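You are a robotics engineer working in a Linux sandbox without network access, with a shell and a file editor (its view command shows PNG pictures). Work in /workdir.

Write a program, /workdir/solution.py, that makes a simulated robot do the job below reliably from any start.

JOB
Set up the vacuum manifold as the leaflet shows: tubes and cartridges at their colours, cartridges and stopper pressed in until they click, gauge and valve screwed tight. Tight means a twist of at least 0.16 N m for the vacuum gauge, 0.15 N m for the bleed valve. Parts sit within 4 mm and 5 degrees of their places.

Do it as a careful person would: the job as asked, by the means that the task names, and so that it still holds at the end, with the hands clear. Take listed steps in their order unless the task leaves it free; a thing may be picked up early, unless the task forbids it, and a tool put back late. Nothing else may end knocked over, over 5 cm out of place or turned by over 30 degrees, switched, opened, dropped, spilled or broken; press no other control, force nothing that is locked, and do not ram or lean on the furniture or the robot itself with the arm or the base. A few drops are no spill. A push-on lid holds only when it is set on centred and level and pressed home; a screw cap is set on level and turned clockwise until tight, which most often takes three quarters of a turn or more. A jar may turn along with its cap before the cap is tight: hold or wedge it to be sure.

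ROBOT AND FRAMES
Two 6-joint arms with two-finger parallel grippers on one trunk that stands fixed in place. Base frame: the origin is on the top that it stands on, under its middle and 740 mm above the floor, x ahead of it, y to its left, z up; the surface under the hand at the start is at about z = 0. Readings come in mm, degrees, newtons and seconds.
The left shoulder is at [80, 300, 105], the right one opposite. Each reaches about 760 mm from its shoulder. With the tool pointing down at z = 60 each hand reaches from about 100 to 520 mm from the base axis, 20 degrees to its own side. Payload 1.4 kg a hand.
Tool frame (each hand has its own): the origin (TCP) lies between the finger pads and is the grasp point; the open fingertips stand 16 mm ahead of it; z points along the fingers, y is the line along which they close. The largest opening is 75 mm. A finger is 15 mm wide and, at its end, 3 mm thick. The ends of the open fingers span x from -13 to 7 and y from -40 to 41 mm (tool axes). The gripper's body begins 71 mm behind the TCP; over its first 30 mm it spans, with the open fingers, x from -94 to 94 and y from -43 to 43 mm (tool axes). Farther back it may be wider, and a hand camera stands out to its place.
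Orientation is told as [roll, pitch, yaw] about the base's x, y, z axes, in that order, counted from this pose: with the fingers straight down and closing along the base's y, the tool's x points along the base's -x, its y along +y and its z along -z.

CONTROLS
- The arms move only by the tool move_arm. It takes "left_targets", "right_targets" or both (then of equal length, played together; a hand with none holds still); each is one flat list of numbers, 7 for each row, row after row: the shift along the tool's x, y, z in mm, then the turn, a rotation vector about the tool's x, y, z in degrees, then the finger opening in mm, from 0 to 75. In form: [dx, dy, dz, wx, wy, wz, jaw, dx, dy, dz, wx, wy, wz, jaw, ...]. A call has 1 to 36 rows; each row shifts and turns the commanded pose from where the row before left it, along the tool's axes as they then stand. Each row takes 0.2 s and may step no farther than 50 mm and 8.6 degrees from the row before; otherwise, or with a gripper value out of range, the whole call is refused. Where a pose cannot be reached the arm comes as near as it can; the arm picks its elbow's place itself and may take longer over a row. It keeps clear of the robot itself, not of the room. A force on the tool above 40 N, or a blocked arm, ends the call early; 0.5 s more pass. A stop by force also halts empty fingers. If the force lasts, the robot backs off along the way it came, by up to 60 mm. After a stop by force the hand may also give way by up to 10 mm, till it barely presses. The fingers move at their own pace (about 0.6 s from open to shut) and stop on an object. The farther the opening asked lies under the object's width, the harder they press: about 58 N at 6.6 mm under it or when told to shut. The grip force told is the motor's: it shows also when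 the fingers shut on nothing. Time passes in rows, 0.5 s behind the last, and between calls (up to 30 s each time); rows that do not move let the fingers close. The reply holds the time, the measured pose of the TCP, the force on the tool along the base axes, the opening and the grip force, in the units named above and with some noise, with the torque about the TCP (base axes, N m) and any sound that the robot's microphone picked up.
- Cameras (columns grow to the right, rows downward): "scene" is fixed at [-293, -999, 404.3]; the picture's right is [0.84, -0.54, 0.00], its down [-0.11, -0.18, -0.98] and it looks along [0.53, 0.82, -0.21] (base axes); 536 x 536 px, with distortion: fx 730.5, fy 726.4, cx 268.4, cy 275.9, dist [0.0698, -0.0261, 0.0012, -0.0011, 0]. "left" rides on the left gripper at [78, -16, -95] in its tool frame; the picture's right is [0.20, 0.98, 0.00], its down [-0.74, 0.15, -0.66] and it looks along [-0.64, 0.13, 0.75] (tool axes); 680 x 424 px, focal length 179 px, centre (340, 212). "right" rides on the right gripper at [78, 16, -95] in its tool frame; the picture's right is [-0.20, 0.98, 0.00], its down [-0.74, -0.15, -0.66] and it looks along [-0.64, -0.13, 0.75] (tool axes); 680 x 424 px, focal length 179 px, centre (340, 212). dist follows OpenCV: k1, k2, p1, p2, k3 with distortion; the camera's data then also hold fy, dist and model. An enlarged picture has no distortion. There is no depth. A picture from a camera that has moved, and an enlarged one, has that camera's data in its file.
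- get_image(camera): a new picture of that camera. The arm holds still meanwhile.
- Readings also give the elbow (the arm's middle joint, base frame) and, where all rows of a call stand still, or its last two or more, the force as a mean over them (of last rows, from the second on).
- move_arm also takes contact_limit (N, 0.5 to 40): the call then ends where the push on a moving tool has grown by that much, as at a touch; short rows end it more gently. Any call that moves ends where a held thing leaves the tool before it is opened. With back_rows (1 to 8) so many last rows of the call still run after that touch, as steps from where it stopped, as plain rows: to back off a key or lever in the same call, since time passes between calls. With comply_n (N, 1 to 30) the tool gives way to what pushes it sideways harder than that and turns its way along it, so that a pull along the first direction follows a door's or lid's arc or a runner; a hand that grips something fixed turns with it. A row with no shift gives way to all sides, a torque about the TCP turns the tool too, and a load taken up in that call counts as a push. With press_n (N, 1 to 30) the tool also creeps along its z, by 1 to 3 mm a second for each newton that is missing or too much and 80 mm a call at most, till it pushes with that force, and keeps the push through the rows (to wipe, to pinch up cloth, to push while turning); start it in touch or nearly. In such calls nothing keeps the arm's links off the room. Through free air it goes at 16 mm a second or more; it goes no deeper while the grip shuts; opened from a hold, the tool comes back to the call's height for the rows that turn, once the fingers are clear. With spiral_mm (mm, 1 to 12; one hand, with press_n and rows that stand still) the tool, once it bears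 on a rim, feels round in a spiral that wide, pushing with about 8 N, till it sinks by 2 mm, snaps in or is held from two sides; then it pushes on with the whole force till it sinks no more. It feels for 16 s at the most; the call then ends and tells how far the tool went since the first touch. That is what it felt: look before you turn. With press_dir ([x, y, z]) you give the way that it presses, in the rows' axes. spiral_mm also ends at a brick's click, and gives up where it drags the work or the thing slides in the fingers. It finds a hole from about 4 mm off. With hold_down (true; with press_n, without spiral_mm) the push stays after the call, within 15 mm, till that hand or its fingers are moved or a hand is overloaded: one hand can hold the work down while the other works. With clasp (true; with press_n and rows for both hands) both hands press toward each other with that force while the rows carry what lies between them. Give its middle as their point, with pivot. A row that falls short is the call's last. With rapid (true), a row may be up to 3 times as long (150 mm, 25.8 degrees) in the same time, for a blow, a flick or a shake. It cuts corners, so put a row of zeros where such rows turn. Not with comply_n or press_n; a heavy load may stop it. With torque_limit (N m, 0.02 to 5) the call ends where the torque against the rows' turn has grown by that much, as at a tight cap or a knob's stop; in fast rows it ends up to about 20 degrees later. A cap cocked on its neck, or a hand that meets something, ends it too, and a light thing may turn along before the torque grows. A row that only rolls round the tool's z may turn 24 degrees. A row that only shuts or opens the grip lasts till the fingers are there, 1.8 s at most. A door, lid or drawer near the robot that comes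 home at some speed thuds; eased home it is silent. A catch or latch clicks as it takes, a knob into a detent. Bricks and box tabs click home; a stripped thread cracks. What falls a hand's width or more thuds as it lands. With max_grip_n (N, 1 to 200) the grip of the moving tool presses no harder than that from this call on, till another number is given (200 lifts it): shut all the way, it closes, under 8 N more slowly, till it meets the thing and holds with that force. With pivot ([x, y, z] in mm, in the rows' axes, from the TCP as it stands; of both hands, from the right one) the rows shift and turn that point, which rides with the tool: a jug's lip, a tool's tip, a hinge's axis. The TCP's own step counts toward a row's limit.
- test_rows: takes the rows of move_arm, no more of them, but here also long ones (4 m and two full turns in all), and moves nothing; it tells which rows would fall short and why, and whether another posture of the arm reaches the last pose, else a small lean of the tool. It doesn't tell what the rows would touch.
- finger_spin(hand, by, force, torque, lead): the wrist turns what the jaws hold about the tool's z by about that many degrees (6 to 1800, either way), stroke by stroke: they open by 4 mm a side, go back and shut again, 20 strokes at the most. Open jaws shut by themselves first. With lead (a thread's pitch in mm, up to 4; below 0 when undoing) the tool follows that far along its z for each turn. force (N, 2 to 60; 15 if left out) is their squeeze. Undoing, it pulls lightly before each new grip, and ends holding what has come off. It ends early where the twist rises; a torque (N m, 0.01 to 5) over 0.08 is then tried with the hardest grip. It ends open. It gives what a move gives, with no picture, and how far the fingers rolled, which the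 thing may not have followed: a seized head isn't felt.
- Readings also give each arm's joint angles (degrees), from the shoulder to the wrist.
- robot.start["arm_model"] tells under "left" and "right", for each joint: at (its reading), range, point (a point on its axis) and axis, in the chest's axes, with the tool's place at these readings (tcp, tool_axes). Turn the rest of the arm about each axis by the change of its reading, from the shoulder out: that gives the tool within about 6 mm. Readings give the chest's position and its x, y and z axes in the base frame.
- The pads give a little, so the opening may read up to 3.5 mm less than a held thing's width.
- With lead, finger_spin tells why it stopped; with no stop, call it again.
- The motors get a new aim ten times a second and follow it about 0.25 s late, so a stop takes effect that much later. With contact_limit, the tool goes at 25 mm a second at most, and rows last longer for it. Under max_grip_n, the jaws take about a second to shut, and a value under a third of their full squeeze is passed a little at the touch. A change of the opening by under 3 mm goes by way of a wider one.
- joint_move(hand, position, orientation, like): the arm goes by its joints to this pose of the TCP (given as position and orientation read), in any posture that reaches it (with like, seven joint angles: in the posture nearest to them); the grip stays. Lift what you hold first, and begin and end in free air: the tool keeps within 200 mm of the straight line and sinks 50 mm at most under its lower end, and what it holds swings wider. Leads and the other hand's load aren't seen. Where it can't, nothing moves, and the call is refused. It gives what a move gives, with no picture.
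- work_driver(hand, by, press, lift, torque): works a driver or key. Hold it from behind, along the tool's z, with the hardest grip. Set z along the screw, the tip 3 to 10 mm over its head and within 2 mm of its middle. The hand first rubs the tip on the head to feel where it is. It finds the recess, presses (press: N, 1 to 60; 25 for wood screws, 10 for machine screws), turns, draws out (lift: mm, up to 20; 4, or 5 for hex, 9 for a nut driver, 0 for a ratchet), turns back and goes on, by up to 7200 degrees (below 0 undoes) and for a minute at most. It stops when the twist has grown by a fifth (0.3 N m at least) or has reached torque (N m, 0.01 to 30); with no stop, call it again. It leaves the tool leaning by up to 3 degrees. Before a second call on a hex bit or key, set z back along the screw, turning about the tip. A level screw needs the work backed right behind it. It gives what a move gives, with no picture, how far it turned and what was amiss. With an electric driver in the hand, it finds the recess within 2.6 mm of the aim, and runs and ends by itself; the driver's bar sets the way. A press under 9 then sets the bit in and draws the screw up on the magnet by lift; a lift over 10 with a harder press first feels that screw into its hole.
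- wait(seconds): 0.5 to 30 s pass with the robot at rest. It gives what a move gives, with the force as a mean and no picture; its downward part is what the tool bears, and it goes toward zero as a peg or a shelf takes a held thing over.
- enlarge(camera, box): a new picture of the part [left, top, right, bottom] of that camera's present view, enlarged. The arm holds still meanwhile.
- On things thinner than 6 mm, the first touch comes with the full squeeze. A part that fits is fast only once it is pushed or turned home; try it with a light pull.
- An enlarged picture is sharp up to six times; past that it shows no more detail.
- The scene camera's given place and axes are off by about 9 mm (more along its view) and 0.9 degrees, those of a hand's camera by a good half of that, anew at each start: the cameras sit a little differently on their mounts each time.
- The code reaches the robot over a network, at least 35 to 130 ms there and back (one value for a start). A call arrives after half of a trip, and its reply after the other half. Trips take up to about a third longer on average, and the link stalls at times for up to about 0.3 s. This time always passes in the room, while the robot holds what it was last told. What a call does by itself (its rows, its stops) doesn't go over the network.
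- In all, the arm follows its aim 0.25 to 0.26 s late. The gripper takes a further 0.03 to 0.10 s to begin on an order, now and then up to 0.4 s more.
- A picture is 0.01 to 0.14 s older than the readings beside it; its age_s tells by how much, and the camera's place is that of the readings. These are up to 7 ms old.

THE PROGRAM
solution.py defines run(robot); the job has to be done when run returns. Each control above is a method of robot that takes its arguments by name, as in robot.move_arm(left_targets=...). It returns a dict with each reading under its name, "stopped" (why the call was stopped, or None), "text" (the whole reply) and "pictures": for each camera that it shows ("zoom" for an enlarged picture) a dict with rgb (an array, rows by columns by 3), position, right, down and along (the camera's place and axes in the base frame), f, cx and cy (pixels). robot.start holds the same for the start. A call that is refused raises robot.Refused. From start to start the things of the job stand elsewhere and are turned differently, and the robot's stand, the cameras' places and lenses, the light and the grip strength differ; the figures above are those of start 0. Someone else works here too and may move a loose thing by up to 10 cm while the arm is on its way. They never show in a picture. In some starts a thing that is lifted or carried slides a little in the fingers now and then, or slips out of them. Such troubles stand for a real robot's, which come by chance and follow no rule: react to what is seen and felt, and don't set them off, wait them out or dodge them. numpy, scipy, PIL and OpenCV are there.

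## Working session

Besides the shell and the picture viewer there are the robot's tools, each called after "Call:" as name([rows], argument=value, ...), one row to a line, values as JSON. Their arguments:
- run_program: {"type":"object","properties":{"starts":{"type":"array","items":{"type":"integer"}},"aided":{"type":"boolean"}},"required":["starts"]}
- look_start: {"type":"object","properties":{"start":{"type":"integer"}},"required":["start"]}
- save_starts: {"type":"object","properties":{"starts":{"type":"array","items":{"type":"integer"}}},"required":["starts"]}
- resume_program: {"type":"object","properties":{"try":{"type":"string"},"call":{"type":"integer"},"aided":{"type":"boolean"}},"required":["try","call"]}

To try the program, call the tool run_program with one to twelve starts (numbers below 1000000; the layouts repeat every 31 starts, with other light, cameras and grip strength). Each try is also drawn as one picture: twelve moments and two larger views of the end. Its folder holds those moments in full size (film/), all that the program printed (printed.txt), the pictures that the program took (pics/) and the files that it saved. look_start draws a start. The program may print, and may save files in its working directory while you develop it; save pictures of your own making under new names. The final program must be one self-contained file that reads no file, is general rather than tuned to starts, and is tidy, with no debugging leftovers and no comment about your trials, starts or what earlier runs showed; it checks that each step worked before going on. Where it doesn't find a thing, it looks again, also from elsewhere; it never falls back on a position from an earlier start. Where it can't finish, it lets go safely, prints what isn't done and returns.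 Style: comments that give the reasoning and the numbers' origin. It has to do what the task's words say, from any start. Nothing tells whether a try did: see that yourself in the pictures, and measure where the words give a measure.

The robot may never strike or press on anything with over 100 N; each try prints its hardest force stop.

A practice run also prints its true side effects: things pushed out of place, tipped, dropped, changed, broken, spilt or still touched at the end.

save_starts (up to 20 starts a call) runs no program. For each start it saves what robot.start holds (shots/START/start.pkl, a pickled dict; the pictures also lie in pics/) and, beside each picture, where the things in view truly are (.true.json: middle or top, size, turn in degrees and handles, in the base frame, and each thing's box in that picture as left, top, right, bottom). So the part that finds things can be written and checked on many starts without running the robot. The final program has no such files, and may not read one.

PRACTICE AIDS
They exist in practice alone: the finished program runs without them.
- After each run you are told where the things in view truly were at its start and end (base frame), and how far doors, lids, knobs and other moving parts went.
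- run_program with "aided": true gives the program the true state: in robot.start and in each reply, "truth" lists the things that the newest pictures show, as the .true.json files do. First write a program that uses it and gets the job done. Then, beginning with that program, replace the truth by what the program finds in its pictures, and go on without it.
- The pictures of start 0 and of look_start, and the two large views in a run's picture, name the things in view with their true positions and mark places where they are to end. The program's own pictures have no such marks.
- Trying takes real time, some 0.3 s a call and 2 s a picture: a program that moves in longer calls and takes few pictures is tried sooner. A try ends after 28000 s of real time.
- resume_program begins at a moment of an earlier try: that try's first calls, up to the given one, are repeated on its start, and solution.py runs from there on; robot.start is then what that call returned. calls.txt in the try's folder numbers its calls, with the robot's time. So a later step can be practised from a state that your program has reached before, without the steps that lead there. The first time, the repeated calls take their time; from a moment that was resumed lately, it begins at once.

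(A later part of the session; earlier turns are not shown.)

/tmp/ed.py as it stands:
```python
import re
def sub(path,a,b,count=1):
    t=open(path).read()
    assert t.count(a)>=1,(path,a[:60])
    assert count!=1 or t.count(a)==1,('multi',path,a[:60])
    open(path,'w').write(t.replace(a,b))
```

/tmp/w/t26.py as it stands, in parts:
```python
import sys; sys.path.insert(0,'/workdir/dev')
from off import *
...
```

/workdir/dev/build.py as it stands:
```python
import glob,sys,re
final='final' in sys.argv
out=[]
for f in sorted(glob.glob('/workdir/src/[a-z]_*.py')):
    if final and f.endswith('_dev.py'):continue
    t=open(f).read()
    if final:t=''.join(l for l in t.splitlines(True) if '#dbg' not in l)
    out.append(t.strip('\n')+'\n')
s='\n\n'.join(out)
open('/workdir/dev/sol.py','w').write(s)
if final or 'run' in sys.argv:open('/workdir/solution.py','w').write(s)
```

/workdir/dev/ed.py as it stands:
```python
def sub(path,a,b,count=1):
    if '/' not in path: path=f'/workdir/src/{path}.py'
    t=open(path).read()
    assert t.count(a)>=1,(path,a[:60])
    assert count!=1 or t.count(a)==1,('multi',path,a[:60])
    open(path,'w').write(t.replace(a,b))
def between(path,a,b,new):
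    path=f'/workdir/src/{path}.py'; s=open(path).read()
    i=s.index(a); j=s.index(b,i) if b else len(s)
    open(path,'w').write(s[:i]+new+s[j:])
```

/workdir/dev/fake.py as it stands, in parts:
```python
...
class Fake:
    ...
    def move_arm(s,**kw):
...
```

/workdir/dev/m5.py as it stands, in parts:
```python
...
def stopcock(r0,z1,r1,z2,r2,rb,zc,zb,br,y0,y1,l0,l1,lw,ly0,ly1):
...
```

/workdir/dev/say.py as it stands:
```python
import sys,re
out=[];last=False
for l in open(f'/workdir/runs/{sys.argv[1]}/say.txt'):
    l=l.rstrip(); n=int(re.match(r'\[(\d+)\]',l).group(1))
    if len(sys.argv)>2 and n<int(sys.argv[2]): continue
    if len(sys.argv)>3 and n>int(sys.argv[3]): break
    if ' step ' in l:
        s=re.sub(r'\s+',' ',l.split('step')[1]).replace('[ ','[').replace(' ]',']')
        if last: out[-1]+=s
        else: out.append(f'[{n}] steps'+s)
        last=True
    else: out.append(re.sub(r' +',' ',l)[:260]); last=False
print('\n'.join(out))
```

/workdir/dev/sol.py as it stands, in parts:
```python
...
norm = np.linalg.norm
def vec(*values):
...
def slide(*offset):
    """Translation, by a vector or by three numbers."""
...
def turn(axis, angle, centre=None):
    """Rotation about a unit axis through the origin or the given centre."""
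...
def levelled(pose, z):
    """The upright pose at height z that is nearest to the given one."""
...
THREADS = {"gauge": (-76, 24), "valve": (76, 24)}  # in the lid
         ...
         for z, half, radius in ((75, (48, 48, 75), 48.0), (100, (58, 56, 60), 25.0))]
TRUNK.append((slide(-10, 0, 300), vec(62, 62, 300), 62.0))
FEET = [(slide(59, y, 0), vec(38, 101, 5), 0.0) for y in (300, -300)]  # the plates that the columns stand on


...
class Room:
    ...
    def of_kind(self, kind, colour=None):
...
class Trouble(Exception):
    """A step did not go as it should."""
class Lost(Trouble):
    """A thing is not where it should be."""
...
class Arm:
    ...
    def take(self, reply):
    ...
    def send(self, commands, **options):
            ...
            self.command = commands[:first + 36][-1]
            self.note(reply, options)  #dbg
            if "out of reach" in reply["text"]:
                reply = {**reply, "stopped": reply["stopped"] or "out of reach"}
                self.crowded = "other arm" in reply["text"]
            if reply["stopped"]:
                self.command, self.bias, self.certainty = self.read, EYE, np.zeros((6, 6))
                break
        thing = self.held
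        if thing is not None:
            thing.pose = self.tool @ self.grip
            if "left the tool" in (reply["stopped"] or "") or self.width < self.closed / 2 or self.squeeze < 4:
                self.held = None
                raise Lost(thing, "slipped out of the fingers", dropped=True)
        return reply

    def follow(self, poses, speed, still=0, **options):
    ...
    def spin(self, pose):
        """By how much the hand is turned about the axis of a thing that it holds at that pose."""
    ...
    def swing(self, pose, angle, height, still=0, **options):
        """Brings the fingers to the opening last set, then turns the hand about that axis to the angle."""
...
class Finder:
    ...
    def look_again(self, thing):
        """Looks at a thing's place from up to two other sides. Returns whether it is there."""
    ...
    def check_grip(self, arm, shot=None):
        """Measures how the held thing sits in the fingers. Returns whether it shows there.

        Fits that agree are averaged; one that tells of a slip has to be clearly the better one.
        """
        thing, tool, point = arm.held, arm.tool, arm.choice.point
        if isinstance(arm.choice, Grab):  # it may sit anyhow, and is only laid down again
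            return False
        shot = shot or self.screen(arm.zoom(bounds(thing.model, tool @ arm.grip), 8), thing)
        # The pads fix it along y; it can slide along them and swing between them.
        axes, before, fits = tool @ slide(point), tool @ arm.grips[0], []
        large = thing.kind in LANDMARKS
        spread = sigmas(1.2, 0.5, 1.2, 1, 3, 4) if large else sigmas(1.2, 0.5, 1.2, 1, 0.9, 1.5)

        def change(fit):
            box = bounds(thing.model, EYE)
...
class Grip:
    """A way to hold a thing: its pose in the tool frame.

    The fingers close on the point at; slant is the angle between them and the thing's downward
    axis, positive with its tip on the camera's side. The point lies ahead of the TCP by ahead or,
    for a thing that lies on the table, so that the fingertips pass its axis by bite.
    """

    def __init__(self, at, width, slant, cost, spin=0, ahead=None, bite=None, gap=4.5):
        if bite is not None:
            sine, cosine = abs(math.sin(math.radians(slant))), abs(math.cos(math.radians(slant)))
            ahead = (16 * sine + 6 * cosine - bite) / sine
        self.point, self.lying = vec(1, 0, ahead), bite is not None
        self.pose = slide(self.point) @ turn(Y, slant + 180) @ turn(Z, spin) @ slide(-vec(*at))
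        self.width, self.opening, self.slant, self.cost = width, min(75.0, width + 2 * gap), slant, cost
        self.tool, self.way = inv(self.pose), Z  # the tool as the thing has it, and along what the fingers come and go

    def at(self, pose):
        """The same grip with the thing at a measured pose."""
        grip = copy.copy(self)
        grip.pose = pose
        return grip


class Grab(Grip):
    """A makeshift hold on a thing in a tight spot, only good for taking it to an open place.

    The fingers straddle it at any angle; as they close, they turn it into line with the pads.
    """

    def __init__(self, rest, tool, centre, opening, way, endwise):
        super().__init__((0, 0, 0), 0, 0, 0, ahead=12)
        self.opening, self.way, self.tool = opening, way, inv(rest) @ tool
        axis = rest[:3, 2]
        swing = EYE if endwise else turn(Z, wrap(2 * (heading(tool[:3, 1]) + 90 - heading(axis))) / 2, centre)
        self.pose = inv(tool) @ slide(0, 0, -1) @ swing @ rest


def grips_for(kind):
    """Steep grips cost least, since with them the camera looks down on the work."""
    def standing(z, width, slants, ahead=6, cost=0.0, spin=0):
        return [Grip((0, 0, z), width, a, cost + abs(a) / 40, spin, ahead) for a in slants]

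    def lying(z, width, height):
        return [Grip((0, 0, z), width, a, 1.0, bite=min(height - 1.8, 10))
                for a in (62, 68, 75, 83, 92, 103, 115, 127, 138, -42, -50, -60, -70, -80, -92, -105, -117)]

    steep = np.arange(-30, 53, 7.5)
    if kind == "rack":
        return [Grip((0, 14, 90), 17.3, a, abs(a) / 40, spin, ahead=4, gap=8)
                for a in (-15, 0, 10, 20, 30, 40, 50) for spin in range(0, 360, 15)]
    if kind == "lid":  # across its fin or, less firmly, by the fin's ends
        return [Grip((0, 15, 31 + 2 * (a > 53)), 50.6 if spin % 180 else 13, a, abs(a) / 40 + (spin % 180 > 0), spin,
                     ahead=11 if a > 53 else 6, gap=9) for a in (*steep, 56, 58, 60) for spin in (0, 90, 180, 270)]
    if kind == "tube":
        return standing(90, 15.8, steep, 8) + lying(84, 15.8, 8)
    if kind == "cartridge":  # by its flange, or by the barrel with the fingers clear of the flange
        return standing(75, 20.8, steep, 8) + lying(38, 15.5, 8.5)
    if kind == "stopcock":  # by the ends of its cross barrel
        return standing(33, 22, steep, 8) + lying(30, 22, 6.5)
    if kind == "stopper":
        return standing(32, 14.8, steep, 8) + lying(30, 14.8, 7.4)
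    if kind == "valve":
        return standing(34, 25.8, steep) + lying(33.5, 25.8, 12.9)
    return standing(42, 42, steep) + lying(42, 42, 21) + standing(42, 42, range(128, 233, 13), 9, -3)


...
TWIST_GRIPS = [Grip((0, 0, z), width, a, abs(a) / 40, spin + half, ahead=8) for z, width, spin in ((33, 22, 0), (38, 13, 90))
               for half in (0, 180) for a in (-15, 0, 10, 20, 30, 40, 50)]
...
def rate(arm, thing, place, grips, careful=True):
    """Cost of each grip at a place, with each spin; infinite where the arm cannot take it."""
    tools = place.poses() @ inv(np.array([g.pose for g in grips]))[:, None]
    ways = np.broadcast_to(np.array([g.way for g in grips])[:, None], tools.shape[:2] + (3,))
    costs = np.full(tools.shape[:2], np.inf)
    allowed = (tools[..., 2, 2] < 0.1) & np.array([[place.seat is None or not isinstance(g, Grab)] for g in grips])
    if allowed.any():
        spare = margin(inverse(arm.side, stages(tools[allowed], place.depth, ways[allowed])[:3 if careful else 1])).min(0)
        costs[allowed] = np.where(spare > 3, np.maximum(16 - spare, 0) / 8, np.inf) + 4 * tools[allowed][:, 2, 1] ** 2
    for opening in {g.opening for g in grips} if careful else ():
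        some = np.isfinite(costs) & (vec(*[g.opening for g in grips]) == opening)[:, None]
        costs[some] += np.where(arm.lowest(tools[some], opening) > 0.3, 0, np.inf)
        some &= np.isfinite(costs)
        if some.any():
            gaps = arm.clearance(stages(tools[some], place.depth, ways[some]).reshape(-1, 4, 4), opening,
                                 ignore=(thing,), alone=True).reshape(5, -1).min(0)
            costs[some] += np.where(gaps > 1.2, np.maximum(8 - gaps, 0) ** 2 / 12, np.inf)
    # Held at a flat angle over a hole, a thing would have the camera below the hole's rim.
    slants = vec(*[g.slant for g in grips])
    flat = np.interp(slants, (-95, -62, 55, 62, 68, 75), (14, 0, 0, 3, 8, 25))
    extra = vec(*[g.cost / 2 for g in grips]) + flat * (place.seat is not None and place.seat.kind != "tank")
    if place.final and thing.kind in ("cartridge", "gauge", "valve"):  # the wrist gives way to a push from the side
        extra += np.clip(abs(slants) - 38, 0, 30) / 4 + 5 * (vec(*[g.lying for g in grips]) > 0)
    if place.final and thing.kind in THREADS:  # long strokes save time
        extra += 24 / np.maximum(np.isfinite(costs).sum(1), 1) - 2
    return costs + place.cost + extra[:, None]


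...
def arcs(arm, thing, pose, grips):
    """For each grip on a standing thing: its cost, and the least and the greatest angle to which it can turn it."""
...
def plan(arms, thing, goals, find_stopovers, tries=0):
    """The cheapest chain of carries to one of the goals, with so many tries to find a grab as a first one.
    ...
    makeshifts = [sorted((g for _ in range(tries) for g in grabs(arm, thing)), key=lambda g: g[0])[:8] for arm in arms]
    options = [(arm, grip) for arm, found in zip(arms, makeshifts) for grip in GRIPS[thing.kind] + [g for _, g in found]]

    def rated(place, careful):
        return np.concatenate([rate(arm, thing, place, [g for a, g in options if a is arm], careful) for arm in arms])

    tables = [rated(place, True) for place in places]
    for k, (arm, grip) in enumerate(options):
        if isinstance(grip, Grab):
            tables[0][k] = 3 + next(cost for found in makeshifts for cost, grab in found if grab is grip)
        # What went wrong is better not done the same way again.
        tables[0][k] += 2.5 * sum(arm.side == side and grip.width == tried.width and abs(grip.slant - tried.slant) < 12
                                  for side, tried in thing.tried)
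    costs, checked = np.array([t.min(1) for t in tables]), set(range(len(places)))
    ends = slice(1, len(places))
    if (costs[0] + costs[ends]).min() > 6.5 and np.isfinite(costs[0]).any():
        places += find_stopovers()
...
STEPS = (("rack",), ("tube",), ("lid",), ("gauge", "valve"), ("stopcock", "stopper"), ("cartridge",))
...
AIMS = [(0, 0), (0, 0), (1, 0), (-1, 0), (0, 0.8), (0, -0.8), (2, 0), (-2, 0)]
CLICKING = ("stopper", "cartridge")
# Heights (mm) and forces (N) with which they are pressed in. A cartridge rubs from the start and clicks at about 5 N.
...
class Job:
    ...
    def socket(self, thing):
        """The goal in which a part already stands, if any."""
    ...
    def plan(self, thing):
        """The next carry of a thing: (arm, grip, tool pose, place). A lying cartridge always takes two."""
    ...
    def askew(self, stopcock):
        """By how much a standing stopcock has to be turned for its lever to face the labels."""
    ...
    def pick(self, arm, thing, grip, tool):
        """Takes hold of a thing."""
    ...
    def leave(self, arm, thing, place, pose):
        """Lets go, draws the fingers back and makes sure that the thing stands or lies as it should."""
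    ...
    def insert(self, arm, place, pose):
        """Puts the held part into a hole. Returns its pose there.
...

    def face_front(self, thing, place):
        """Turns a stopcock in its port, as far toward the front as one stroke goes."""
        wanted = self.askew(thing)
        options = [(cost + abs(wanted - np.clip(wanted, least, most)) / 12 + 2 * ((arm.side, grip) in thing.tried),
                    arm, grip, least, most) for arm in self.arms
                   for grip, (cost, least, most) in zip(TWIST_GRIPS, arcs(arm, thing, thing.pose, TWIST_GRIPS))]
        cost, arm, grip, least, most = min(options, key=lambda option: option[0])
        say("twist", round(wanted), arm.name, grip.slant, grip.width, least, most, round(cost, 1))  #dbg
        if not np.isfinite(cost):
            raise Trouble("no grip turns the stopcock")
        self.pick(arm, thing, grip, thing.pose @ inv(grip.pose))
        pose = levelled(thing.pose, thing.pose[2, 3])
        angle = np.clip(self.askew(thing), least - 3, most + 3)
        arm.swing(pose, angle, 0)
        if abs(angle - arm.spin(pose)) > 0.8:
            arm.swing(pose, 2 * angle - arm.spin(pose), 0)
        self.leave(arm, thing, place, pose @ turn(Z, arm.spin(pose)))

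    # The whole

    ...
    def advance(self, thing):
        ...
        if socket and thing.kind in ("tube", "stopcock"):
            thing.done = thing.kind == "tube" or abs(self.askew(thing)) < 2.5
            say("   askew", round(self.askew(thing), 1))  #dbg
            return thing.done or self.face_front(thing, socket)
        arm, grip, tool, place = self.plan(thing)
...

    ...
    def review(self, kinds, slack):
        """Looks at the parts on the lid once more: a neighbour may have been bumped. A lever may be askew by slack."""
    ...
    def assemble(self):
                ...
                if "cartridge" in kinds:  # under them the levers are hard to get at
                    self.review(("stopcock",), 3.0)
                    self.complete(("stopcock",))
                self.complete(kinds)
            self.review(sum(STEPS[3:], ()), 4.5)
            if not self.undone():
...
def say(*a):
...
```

```bash
cd /workdir; cat > /tmp/w/e1.py <<'E'
import sys; sys.path.insert(0,'/workdir/dev')
from ed import *
sub('f_arm','''        thing = self.held
        if thing is not None:
            thing.pose = self.tool @ self.grip
            if "left the tool" in (reply["stopped"] or "") or self.width < self.closed / 2 or self.squeeze < 4:
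                self.held = None
                raise Lost(thing, "slipped out of the fingers", dropped=True)
        return reply
''','''        if self.held is not None:
            self.held.pose = self.tool @ self.grip
            if "left the tool" in (reply["stopped"] or "") or self.width < self.closed / 2 or self.squeeze < 4:
                self.feel_hold()
        return reply

    def feel_hold(self):
        """After a slip, lets the fingers close on what is left between them, and tells by their opening what that is."""
        thing = self.held
        self.take(self.robot.move_arm(**{self.name + "_targets": [0.0] * 7 * 6}))
        say("   felt", self.width, "of", self.closed, "grip", self.squeeze)  #dbg
        if self.width < 2.0:
            self.held = None
            raise Lost(thing, "slipped out of the fingers", dropped=True)
        if self.width < self.closed - 3.5:  # by a thinner part of it
            self.choice, self.closed = self.choice.at(self.grip), self.width
            self.choice.makeshift = True
            raise Trouble(f"the {thing.name} has slid in the fingers")
''')
sub('h_plan','''    for a thing that lies on the table, so that the fingertips pass its axis by bite.
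    """

''','''    for a thing that lies on the table, so that the fingertips pass its axis by bite.
    """

    makeshift = False  # the thing may sit anyhow in the fingers: it can only be laid down again

''')
sub('h_plan','''    The fingers straddle it at any angle; as they close, they turn it into line with the pads.
    """

''','''    The fingers straddle it at any angle; as they close, they turn it into line with the pads.
    """

    makeshift = True

''')
sub('h_plan','place.seat is None or not isinstance(g, Grab)','place.seat is None or not g.makeshift')
sub('h_plan','if isinstance(grip, Grab):','if grip.makeshift:')
sub('g_find','''        if isinstance(arm.choice, Grab):  # it may sit anyhow, and is only laid down again
''','''        if arm.choice.makeshift:
''')
sub('h_plan','''    if kind == "stopper":
        return standing(32, 14.8, steep, 8) + lying(30, 14.8, 7.4)
''','''    if kind == "stopper":  # from -42 to -60 the camera would see it end-on, which hides its tilt
        return standing(32, 14.8, steep, 8) + [g for g in lying(30, 14.8, 7.4) if not -55 < g.slant < 0]
''')
sub('e_room','''TRUNK.append((slide(-10, 0, 300), vec(62, 62, 300), 62.0))
''','''TRUNK.append((slide(-10, 0, 300), vec(62, 62, 300), 62.0))
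''')
E
python3 /tmp/w/e1.py; cat /tmp/w/t26.py; cat /tmp/w/t23.py | head -40
```

```text
import sys; sys.path.insert(0,'/workdir/dev')
from off import *
import re
good,bad=[],[]
for run in sorted(glob.glob('/workdir/runs/03[1]_*'))+sorted(glob.glob('/workdir/runs/02[5678]_*')):
    calls={int(re.match(r'\[(\d+)',l).group(1)) for l in open(run+'/say.txt') if "robot's body" in l}
    for m in moves(run.split('/')[-1]):
        if m['read'][0,3]>260: continue
        pts,r=hand_balls(m['side'],m['width'])
        P=put(m['read'],pts); P[:,1]=abs(P[:,1])
        near=any(abs(m['call']-c)<9 for c in calls)
        if m['call'] in calls: bad.append((P,r,run[-10:],m['call']))
        elif not near: good.append((P,r,run[-10:],m['call']))
def d(S,b): return np.array([bulk_distance(P,r,[b],200).min() for P,r,_,_ in S])
for name,b in (('base',(slide(59,300,30),vec(38,101,30),0.)),('b',(slide(66,300,100),vec(58,56,60),25.)),('b2',(slide(66,300,110),vec(48,48,50),0.)),('mast',(slide(-10,0,300),vec(62,62,300),62.))):
    g=d(good,b); o=np.argsort(g); seen=set(); out=[]
    for k in o[:200]:
        key=(good[k][2],good[k][3]//15)
        if key not in seen: seen.add(key); out.append(round(float(g[k])))
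    print(name,'accepted',out[:22]); print('    refused',[(x[2][-3:],round(float(v))) for x,v in zip(bad,d(bad,b))])
import sys,re,glob,collections
tab=collections.defaultdict(list)
for f in sorted(sum([glob.glob(f'/workdir/runs/{p}*/say.txt') for p in sys.argv[1:]],[])):
    cur=None
    for l in open(f):
        m=re.match(r'\[(\d+)\] plan (?:\w+ )?(\w+) [\d.]+ hops (\d) (\w+) slant (\S+)',l)
        if m: cur=[m.group(2),int(m.group(3)),float(m.group(5)),0,0,0]
        elif cur and 'BLOCKED' in l: cur[3]+=1
        elif cur and 'wiggled' in l: cur[4]+=1
        elif cur and 'aim changed' in l: cur[5]+=1
        elif cur and 'CHECKPOINT' in l:
            if cur[5]: tab[cur[0],'final' if cur[1]==1 else 'stop',round(cur[2])].append(f"{cur[3]}{'w'*(cur[4]>0)}")
            cur=None
for k in sorted(tab): print(k,' '.join(tab[k]))
```

```bash
cd /workdir; cat > /tmp/w/e2.py <<'E'
import sys; sys.path.insert(0,'/workdir/dev')
from ed import *
sub('h_plan','''    if kind == "stopper":  # from -42 to -60 the camera would see it end-on, which hides its tilt
        return standing(32, 14.8, steep, 8) + [g for g in lying(30, 14.8, 7.4) if not -55 < g.slant < 0]
''','''    if kind == "stopper":
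        return standing(32, 14.8, steep, 8) + lying(30, 14.8, 7.4)
''')
sub('h_plan','''    if place.final and thing.kind in THREADS:  # long''','''    if place.final and thing.kind == "stopper":  # at about -45 the camera sees it end-on, which hides its tilt
        extra += 7 * (abs(slants + 45) < 10)
    if place.final and thing.kind in THREADS:  # long''')
sub('e_room','''FEET = [(slide(59, y, 0), vec(38, 101, 5), 0.0) for y in (300, -300)]  # the plates that the columns stand on
''','''# The plates that the columns stand on; the robot refuses to come within 60 mm above them.
FEET = [(slide(59, y, 30), vec(40, 103, 32), 0.0) for y in (300, -300)]
''')
between('j_job','    def face_front(self','    # The whole','''    def twist_grip(self, stopcock):
        """How best to turn a standing stopcock: (arm, grip, least and greatest angle)."""
        wanted = self.askew(stopcock)
        options = [(cost + abs(wanted - np.clip(wanted, least, most)) / 12 + 2 * ((arm.side, grip) in stopcock.tried),
                    arm, grip, least, most) for arm in self.arms
                   for grip, (cost, least, most) in zip(TWIST_GRIPS, arcs(arm, stopcock, stopcock.pose, TWIST_GRIPS))]
        best = min(options, key=lambda option: option[0])
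        say("twist", round(wanted), best[1].name, best[2].slant, best[2].width, *best[3:], round(best[0], 1))  #dbg
        if not np.isfinite(best[0]):
            raise Trouble("no grip turns the stopcock")
        return best[1:]

    def face_front(self, stopcock):
        """Turns a stopcock as far toward the front as one stroke goes: by its cartridge, if that covers it."""
        thing = next((t for t in self.room.of_kind("cartridge")
                      if t.done and norm(t.pose[:2, 3] - stopcock.pose[:2, 3]) < 8), stopcock)
        if thing is stopcock:
            arm, grip, least, most = self.twist_grip(stopcock)
            tool = thing.pose @ grip.tool
        else:
            (arm, grip, tool, _), least, most = self.plan(thing), -10, 10
        place = self.socket(thing)
        self.pick(arm, thing, grip, tool)
        pose = levelled(thing.pose, thing.pose[2, 3])
        angle = np.clip(self.askew(stopcock), least - 3, most + 3)
        arm.swing(pose, angle, 0)
        if abs(angle - arm.spin(pose)) > 0.8:
            arm.swing(pose, 2 * angle - arm.spin(pose), 0)
        arm.clicked, angle = thing.done, arm.spin(pose)
        self.leave(arm, thing, place, pose @ turn(Z, angle))
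        if thing is not stopcock:
            stopcock.pose = stopcock.pose @ turn(Z, angle)
            if not self.finder.look_again(stopcock):
                raise Lost(stopcock, "does not show under its cartridge")

''')
sub('j_job','abs(self.askew(thing)) < 2.5','abs(self.askew(thing)) < 2.2')
sub('j_job','self.face_front(thing, socket)','self.face_front(thing)')
sub('j_job','self.review(sum(STEPS[3:], ()), 4.5)','self.review(sum(STEPS[3:], ()), SLACK)')
sub('j_job','self.review(("stopcock",), 3.0)','self.review(("stopcock",), SLACK - 0.5)')
sub('j_job','''CLICKING = ''','''SLACK = 3.3  # degrees by which a lever may be askew: the job's 5, less twice the error of a picture
CLICKING = ''')
E
python3 /tmp/w/e2.py; python3 dev/build.py; sed -n 1,200p dev/fake.py | head -120; ls runs/031_start9/*.pkl runs/031_start2/*.pkl | tr '\n' ' '
```

```text
"""Kinematic dry run of the job on a found.pkl: vision stubbed."""
import sys; sys.path.insert(0,'/workdir/dev')
from off import *
import os,time,traceback
os.makedirs('/tmp/w/fake',exist_ok=True); os.chdir('/tmp/w/fake')
class Refused(Exception): pass
class Fake:
    Refused=Refused; start={}
    def __init__(s,job):
        s.job=job; s.pose={a.name:a.command for a in job.arms}; s.w={a.name:a.width for a in job.arms}; s.strokes=0; s.rows=0
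    def move_arm(s,**kw):
        name='left' if 'left_targets' in kw else 'right'; rows=np.reshape(kw[name+'_targets'],(-1,7)); stopped=None
        arm=[a for a in s.job.arms if a.name==name][0]
        assert len(rows)<=36
        if 'torque_limit' in kw:
            s.strokes+=1
            if s.strokes%11==0: rows=rows[:3]; stopped='torque'
        for r in rows:
            assert norm(r[:3])<=50 and norm(r[3:6])<=8.6,r
            nxt=s.pose[name]@exp6(np.r_[r[:3],np.radians(r[3:6])]); s.rows+=1
            if margin(inverse(arm.side,nxt))<-10:
                print('   UNREACHABLE',DEV['calls'],inverse(arm.side,s.pose[name]),[f.name for f in traceback.extract_stack()[-8:-2]],nxt[:3,3].round(),margin(inverse(arm.side,s.pose[name]))); stopped='out of reach'; break
            s.pose[name]=nxt
        s.w[name]=rows[-1,6] if rows[-1,6]>0 else getattr(s,'width',0)
        out=dict(stopped=stopped,text='heard: snap' if arm.held is not None and arm.held.kind in('stopper','cartridge') and s.snap else '',time=0)
        for a in s.job.arms:
            p=s.pose[a.name]; q=np.nan_to_num(inverse(a.side,p))
            out.update({a.name+'_position':p[:3,3],a.name+'_orientation':Rotation.from_matrix((p@inv(TOOL_DOWN))[:3,:3]).as_euler('xyz',degrees=True),
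              a.name+'_joint angles':np.insert(q,2,0),a.name+'_width':s.w[a.name],a.name+'_grasp_force':50,a.name+'_contact_force':[0,0,0],a.name+'_ft_torque':[0,0,.4]})
        return out
    snap=True
def fake(path,quiet=False):
    job=load(path)[0]; DEV['calls']=0
    open('say.txt','w').close()
    if job.finder.overview and 'found' in path: job.room.chart(job.finder.overview)
    f=Fake(job); r=Counted(f)
    for a in job.arms: a.robot=r; a.note=lambda *a: None
    F=job.finder
    F.check=lambda *a,**k: True; F.check_grip=lambda *a,**k: True; F.check_large=lambda arm,t,*a: Fit(t.pose); F.take_aim=lambda arm,seat,pose: pose
    F.refind=lambda *a: None; F.acquaint=lambda *a: None; F.missing=lambda: []
    pick=job.pick
    def p(arm,thing,grip,tool):
        f.width=(grip.width or 15)-1; c=DEV.get('cost',(0,))[0]
        if not quiet or c>10: print(f"  {DEV['calls']} {thing.name} cost {c:.1f} {arm.name} slant {grip.slant:.0f} w {grip.width:.0f} at",thing.middle.round())
        DEV['cost']=(0,)
        return pick(arm,thing,grip,tool)
    job.pick=p
    DEV['mark']=lambda *a: None; sol.dump=lambda *a,**k: None
    t=time.time()
    try:
        [a.choose_aside() for a in job.arms]; job.assemble(); job.withdraw()
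    except Trouble as e: print('STOP',e)
    print(path.split('/')[-2],'calls',DEV['calls'],'rows',f.rows,'cpu',round(time.time()-t))
    return job
if __name__=='__main__':
    for r in sys.argv[1:]:
        if r!='-q': fake('/workdir/runs/'+r+('' if r.endswith('pkl') else '/found.pkl'),'-q' in sys.argv)
runs/031_start2/c1010.pkl runs/031_start2/c212.pkl runs/031_start2/c243.pkl runs/031_start2/c274.pkl runs/031_start2/c305.pkl runs/031_start2/c434.pkl runs/031_start2/c507.pkl runs/031_start2/c535.pkl runs/031_start2/c549.pkl runs/031_start2/c578.pkl runs/031_start2/c593.pkl runs/031_start2/c612.pkl runs/031_start2/c639.pkl runs/031_start2/c654.pkl runs/031_start2/c674.pkl runs/031_start2/c703.pkl runs/031_start2/c717.pkl runs/031_start2/c735.pkl runs/031_start2/c763.pkl runs/031_start2/c777.pkl runs/031_start2/c792.pkl runs/031_start2/c812.pkl runs/031_start2/c880.pkl runs/031_start2/c907.pkl runs/031_start2/c934.pkl runs/031_start2/c953.pkl runs/031_start2/c979.pkl runs/031_start2/c991.pkl runs/031_start2/cartridge.pkl runs/031_start2/cocks.pkl runs/031_start2/end.pkl runs/031_start2/found.pkl runs/031_start2/lid.pkl runs/031_start2/moves.pkl runs/031_start2/rack.pkl runs/031_start2/screws.pkl runs/031_start2/tube.pkl runs/031_start9/c1014.pkl runs/031_start9/c1042.pkl runs/031_start9/c1062.pkl runs/031_start9/c1089.pkl runs/031_start9/c1107.pkl runs/031_start9/c216.pkl runs/031_start9/c247.pkl runs/031_start9/c281.pkl runs/031_start9/c313.pkl runs/031_start9/c362.pkl runs/031_start9/c438.pkl runs/031_start9/c456.pkl runs/031_start9/c476.pkl runs/031_start9/c502.pkl runs/031_start9/c573.pkl runs/031_start9/c601.pkl runs/031_start9/c615.pkl runs/031_start9/c629.pkl runs/031_start9/c647.pkl runs/031_start9/c674.pkl runs/031_start9/c688.pkl runs/031_start9/c702.pkl runs/031_start9/c729.pkl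 runs/031_start9/c743.pkl runs/031_start9/c771.pkl runs/031_start9/c778.pkl runs/031_start9/c787.pkl runs/031_start9/c792.pkl runs/031_start9/c809.pkl runs/031_start9/c837.pkl runs/031_start9/c851.pkl runs/031_start9/c869.pkl runs/031_start9/c895.pkl runs/031_start9/c909.pkl runs/031_start9/c923.pkl runs/031_start9/c967.pkl runs/031_start9/c994.pkl runs/031_start9/cartridge.pkl runs/031_start9/cocks.pkl runs/031_start9/end.pkl runs/031_start9/found.pkl runs/031_start9/lid.pkl runs/031_start9/moves.pkl runs/031_start9/rack.pkl runs/031_start9/screws.pkl runs/031_start9/tube.pkl 
```

```bash
cd /workdir; (python3 dev/fake.py -q 028_start15 028_start18 > /tmp/w/fk1.txt 2>&1 &) ; python3 dev/say.py 031_start8 970 1075 | grep -v "residual" | cut -c1-200 | head -120
```

```text
[970] push 2 [2.9 1. 1. ] [-2.2 4.5 8.7] False
[971] [1450s r ] F [-2. 2.9 11.1] T [-0.08, 0.16, 0.02] e [ 7. 1.7 16.1] [ 1.5 -4.8 -0.8] w 14.5 heard: snap
[971] push 3 [ 3.7 0.7 -0.5] [-2. 2.9 11.1] True
[972] steps [3.6 0.5 3.6]
[975] fit 300 lid g0.88 n327 p0.00 [321.8 7.4 115. ]
[976] fit 301 yellow cartridge g0.88 n157 p0.00 [303.5 58.6 154.1]
[976] moved by [-1. 0.5 -0.3] tilt 2.7
[976] left yellow cartridge [-2. 1.1 -0.1]
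[976] CHECKPOINT c976
[976] plan red cartridge 16.2 hops 2 right slant 138 w 15.5 24.5 first 1.9
[976] TROUBLE the right arm has no clear way
[977] CHECKPOINT c977
[977] plan red cartridge 17.7 hops 2 right slant -105 w 15.5 24.5 first 2.0
[980] fit 302 red cartridge g0.86 n309 p0.98 [ 308.2 -243.7 31.7]
[980] moved by [-0.8 -0.4 -0.4] tilt 0.5
[981] steps [0.1 -0.9 -0.5] [-0.9 0.2 -0.1] [0.4 -0.5 0.1] [0.4 -0.1 0.2] [0.5 -0.1 0.2]
[986] closed 14.7 of 15.5 grip 37.0
[988] fit 303 held red cartridge g0.95 n222 p0.00 [ 309.2 -244.6 41.1]
[988] grip changed [ 1. -0. 0.5] [-0.1 -0.5 0.5] t 1.0 tip [-0. 1.2 0.2]
[989] steps [1.9 0.4 -1.7]
[990] command off [10.1 16.2 -6.7]
[991] fit 304 held red cartridge g0.93 n228 p0.00 [ 204.5 -426.6 33. ]
[991] grip changed [0.1 0.1 0.4] [-0. -5.5 0.3] t 1.0 tip [-0.1 -0.2 3.1] SLIP
[992] steps [-8. 14.8 11.7]
[992] TROUBLE something holds the right hand back
[993] command off [11. -8.9 -3.6]
[994] fit 305 held red cartridge g0.95 n201 p0.00 [ 208.6 -421.1 31.4]
[994] grip changed [ 0.3 -0. 0.6] [ 0.1 -5.7 -0.1] t 0.9 tip [-0.2 0.6 3.2] SLIP
[995] steps [-10.2 -4.9 9.9] [-11.1 -4.2 12.1]
[996] TROUBLE something holds the right hand back
[999] fit 306 held red cartridge g0.96 n237 p0.00 [ 157.5 -436.3 3.7]
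[999] grip changed [ 0. -0.1 -0.2] [ 0.1 25. -0.3] t 1.0 tip [ 3.8 2.4 -14.8] SLIP
[1000] steps [3.8 -2.8 -2.7] [1.2 0. 0.4] [-1. 1.1 -0.1] [-0.5 1. -0.]
[1006] fit 307 red cartridge g0.97 n323 p1.00 [ 149.3 -435.2 7.3]
[1006] moved by [ 0.3 -0.3 -0.3] tilt 0.3
[1006] left red cartridge [-0.2 0.7 -0. ]
[1006] CHECKPOINT c1006
[1006] plan red cartridge 14.8 hops 2 right slant 75 w 15.5 24.5 first 0.5
[1008] fit 308 red cartridge g0.91 n265 p1.00 [ 147.3 -435. 8. ]
[1008] moved by [-2. 0.2 0.8] tilt 1.3
[1009] steps [2.5 -0.5 -1.7] [1.4 -0.1 -0.3] [-0.1 -0.1 0.] [-0. -0.3 0.3] [0.2 0.4 0.4]
[1014] closed 14.7 of 15.5 grip 36.4
[1016] fit 309 held red cartridge g0.93 n138 p0.00 [ 150.1 -436.9 18.8]
[1016] grip changed [ 0.1 -0.2 -0.4] [ 0.1 -0.5 -0.4] t 1.0 tip [ 0.3 -0.3 0.1]
[1018] fit 310 held red cartridge g0.93 n134 p0.00 [ 167.2 -236.1 18.8]
[1018] grip changed [-0.1 0.2 0.1] [-0.1 0.1 0.7] t 1.0 tip [-0.7 0.2 -0. ]
[1019] steps [2.1 -1.7 -1.3] [1.5 -0.6 -0.7] [-0.3 -0.4 -0.1] [-0.1 -0.7 -0.4]
[1025] fit 311 red cartridge g0.93 n270 p1.00 [ 164.5 -234.8 8.3]
[1025] moved by [-0.8 -0.2 1.1] tilt 1.3
[1025] left red cartridge [-0.8 -0.9 1. ]
[1025] CHECKPOINT c1025
[1025] plan red cartridge 7.8 hops 1 left slant -42 w 15.5 24.5 first 0.5
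[1028] fit 312 red cartridge g0.69 n223 p0.17 [ 163.7 -232.2 6.9]
[1028] TROUBLE the red cartridge does not show at its place
[1031] fit 313 red cartridge g0.86 n320 p1.00 [ 165.3 -232.9 7.7]
[1031] moved by [ 0.8 1.9 -0.5] tilt 0.7
[1031] CHECKPOINT c1031
[1031] plan red cartridge 10.3 hops 1 left slant -42 w 15.5 24.5 first 3.0
[1034] fit 314 red cartridge g0.72 n222 p0.33 [ 163.7 -232.4 7. ]
[1034] moved by [-1.6 0.6 -0.7] tilt 0.2
[1035] steps [-0.2 0.2 -0.1] [-0.4 0.1 0.1] [-0.1 0.4 0.1] [-0.3 -0. 0.] [-0. -0.3 0.3]
[1040] closed 14.5 of 15.5 grip 37.2
[1042] fit 315 held red cartridge g0.63 n126 p0.00 [ 165.1 -233.8 19.7]
[1042] grip changed [0.3 0.1 0.1] [ 0.1 -0.1 0.2] t 0.0 tip [-0. 0.2 -0.2]
[1044] fit 316 held red cartridge g0.78 n127 p0.00 [304.9 91.2 178.6]
[1044] grip changed [-0. -0.1 0.1] [ 0. -0.2 0. ] t 0.0 tip [ 0.1 0.1 -0.1]
[1045] fit 317 lid g1.00 n190 p0.00 [321.2 6.8 114.8]
[1046] steps [-0.4 -0.8 1.3] [0. -0.6 -0.8]
[1048] fit 318 held red cartridge g0.81 n128 p0.00 [304.8 92.4 169.3]
[1048] grip changed [-0. -0. 0.] [-0. -0.2 -0. ] t 0.0 tip [ 0. 0.1 -0. ]
[1048] fit 318 aim lid g0.93 n55 p0.00 [322.7 7.8 114.8]
[1048] aim changed [0.5 0.9 0.1]
[1048] fit 318 aim stopcock g0.00 n0 p0.00 [304.7 93. 112.8]
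[1048] socket changed [ 0. -0.1 -1. ]
[1049] steps [-0.4 -0.1 -1.] [0.1 0.1 -0.4] [0.5 -0.4 1.3]
[1052] push 2 [ 0. -1.6 1.3] [0. 1.3 4.7] False
[1053] push 3 [-0.4 -2. 0.5] [-1.8 -0.5 5. ] False
[1054] [1598s l ] F [-1.8 0.4 11.2] T [0.1, 0.0, 0.02] e [ 2.1 -9.8 17.2] [-5.5 -1.1 -0.5] w 14.5 heard: snap
[1054] push 4.5 [-0.5 -2.2 -0.7] [-1.8 0.4 11.2] True
[1055] steps [-0.3 -1.7 1.5]
[1058] fit 319 lid g0.96 n265 p0.00 [323. 7.1 115. ]
[1059] fit 320 red cartridge g0.71 n216 p0.17 [305. 93.2 154.9]
[1059] moved by [0.1 0. 0.1] tilt 1.1
[1059] left red cartridge [0.2 0.1 0.1]
[1059] CHECKPOINT cartridge
[1061] fit 321 lid g0.99 n378 p0.00 [322. 7.1 114.8]
[1062] fit 322 green cartridge g0.76 n273 p0.93 [303.9 24.6 154.9]
[1062] moved by [-0.1 0.1 0.1] tilt 0.1
[1062] REVIEW green cartridge [-17.4 -18.4 40.2] 0.8
[1063] fit 323 lid g0.99 n377 p0.00 [322. 7.1 114.8]
[1064] fit 324 blue cartridge g0.84 n276 p1.00 [304.1 -9.6 153.7]
[1064] moved by [-0.1 1.1 -0.2] tilt 0.2
[1064] REVIEW blue cartridge [ 16.9 -17.7 39. ] 0.5
[1065] fit 325 lid g0.98 n377 p0.00 [322. 7.1 114.8]
[1066] fit 326 purple cartridge g0.81 n277 p0.83 [303.2 -43.8 154. ]
[1066] moved by [-0. 0.7 -0.3] tilt 0.4
[1066] REVIEW purple cartridge [ 51.1 -18.1 39.3] 0.5
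[1067] fit 327 lid g0.99 n377 p0.00 [322. 7.1 114.8]
[1068] fit 328 gauge g0.87 n79 p0.65 [347.1 82.7 122.3]
[1068] moved by [-0.2 0.5 -0. ] tilt 0.8
[1068] REVIEW gauge [-76. 24. 7.6] 0.6
[1069] fit 329 lid g0.99 n378 p0.00 [322. 7.1 114.8]
[1070] fit 330 valve g0.94 n67 p1.00 [345.3 -69.5 122.1]
[1070] moved by [-0.2 -0.6 0.2] tilt 0.5
[1070] REVIEW valve [76.2 24.3 7.3] 0.5
[1071] fit 331 lid g0.98 n377 p0.00 [322. 7.1 114.8]
[1072] lever [2.6 0. ] yaw -91.7
[1072] fit 332 stopcock g0.95 n103 p0.63 [303.1 24.6 114.3]
[1072] moved by [-0.2 0.5 -0.1] tilt 0.1
[1072] REVIEW stopcock [-17.3 -19.2 -0.4] 0.3 0.9
[1073] fit 333 lid g0.99 n377 p0.00 [322. 7.1 114.8]
[1074] lever [2.6 0. ] yaw -90.8
[1074] fit 334 stopcock g0.95 n108 p0.50 [302. -43.1 114.3]
[1074] moved by [-0.2 -0.1 -0.1] tilt 0.1
[1074] REVIEW stopcock [ 50.5 -19.3 -0.5] 0.1 -0.1
[1075] fit 335 lid g0.98 n377 p0.00 [322. 7.1 114.8]
```

```bash
cd /workdir; cat dev/fits.py | head -30; python3 dev/fits.py 031_start8 299 300 301 302 303 304 305 306 307
```

```text
import sys,cv2,glob,numpy as np
run=sys.argv[1]; fs=[]
for a in sys.argv[2:]:
    n,_,key=a.partition(':')
    fs+=[f for f in sorted(glob.glob(f'/workdir/runs/{run}/fit/{int(n):04d}_*')) if key in f.split('/')[-1]]
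ims=[cv2.resize(cv2.imread(f),(680,424)) for f in fs]
if len(ims)%2: ims.append(ims[0]*0)
cv2.imwrite('/tmp/w/m.png',np.vstack([np.hstack(ims[i:i+2]) for i in range(0,len(ims),2)]))
```

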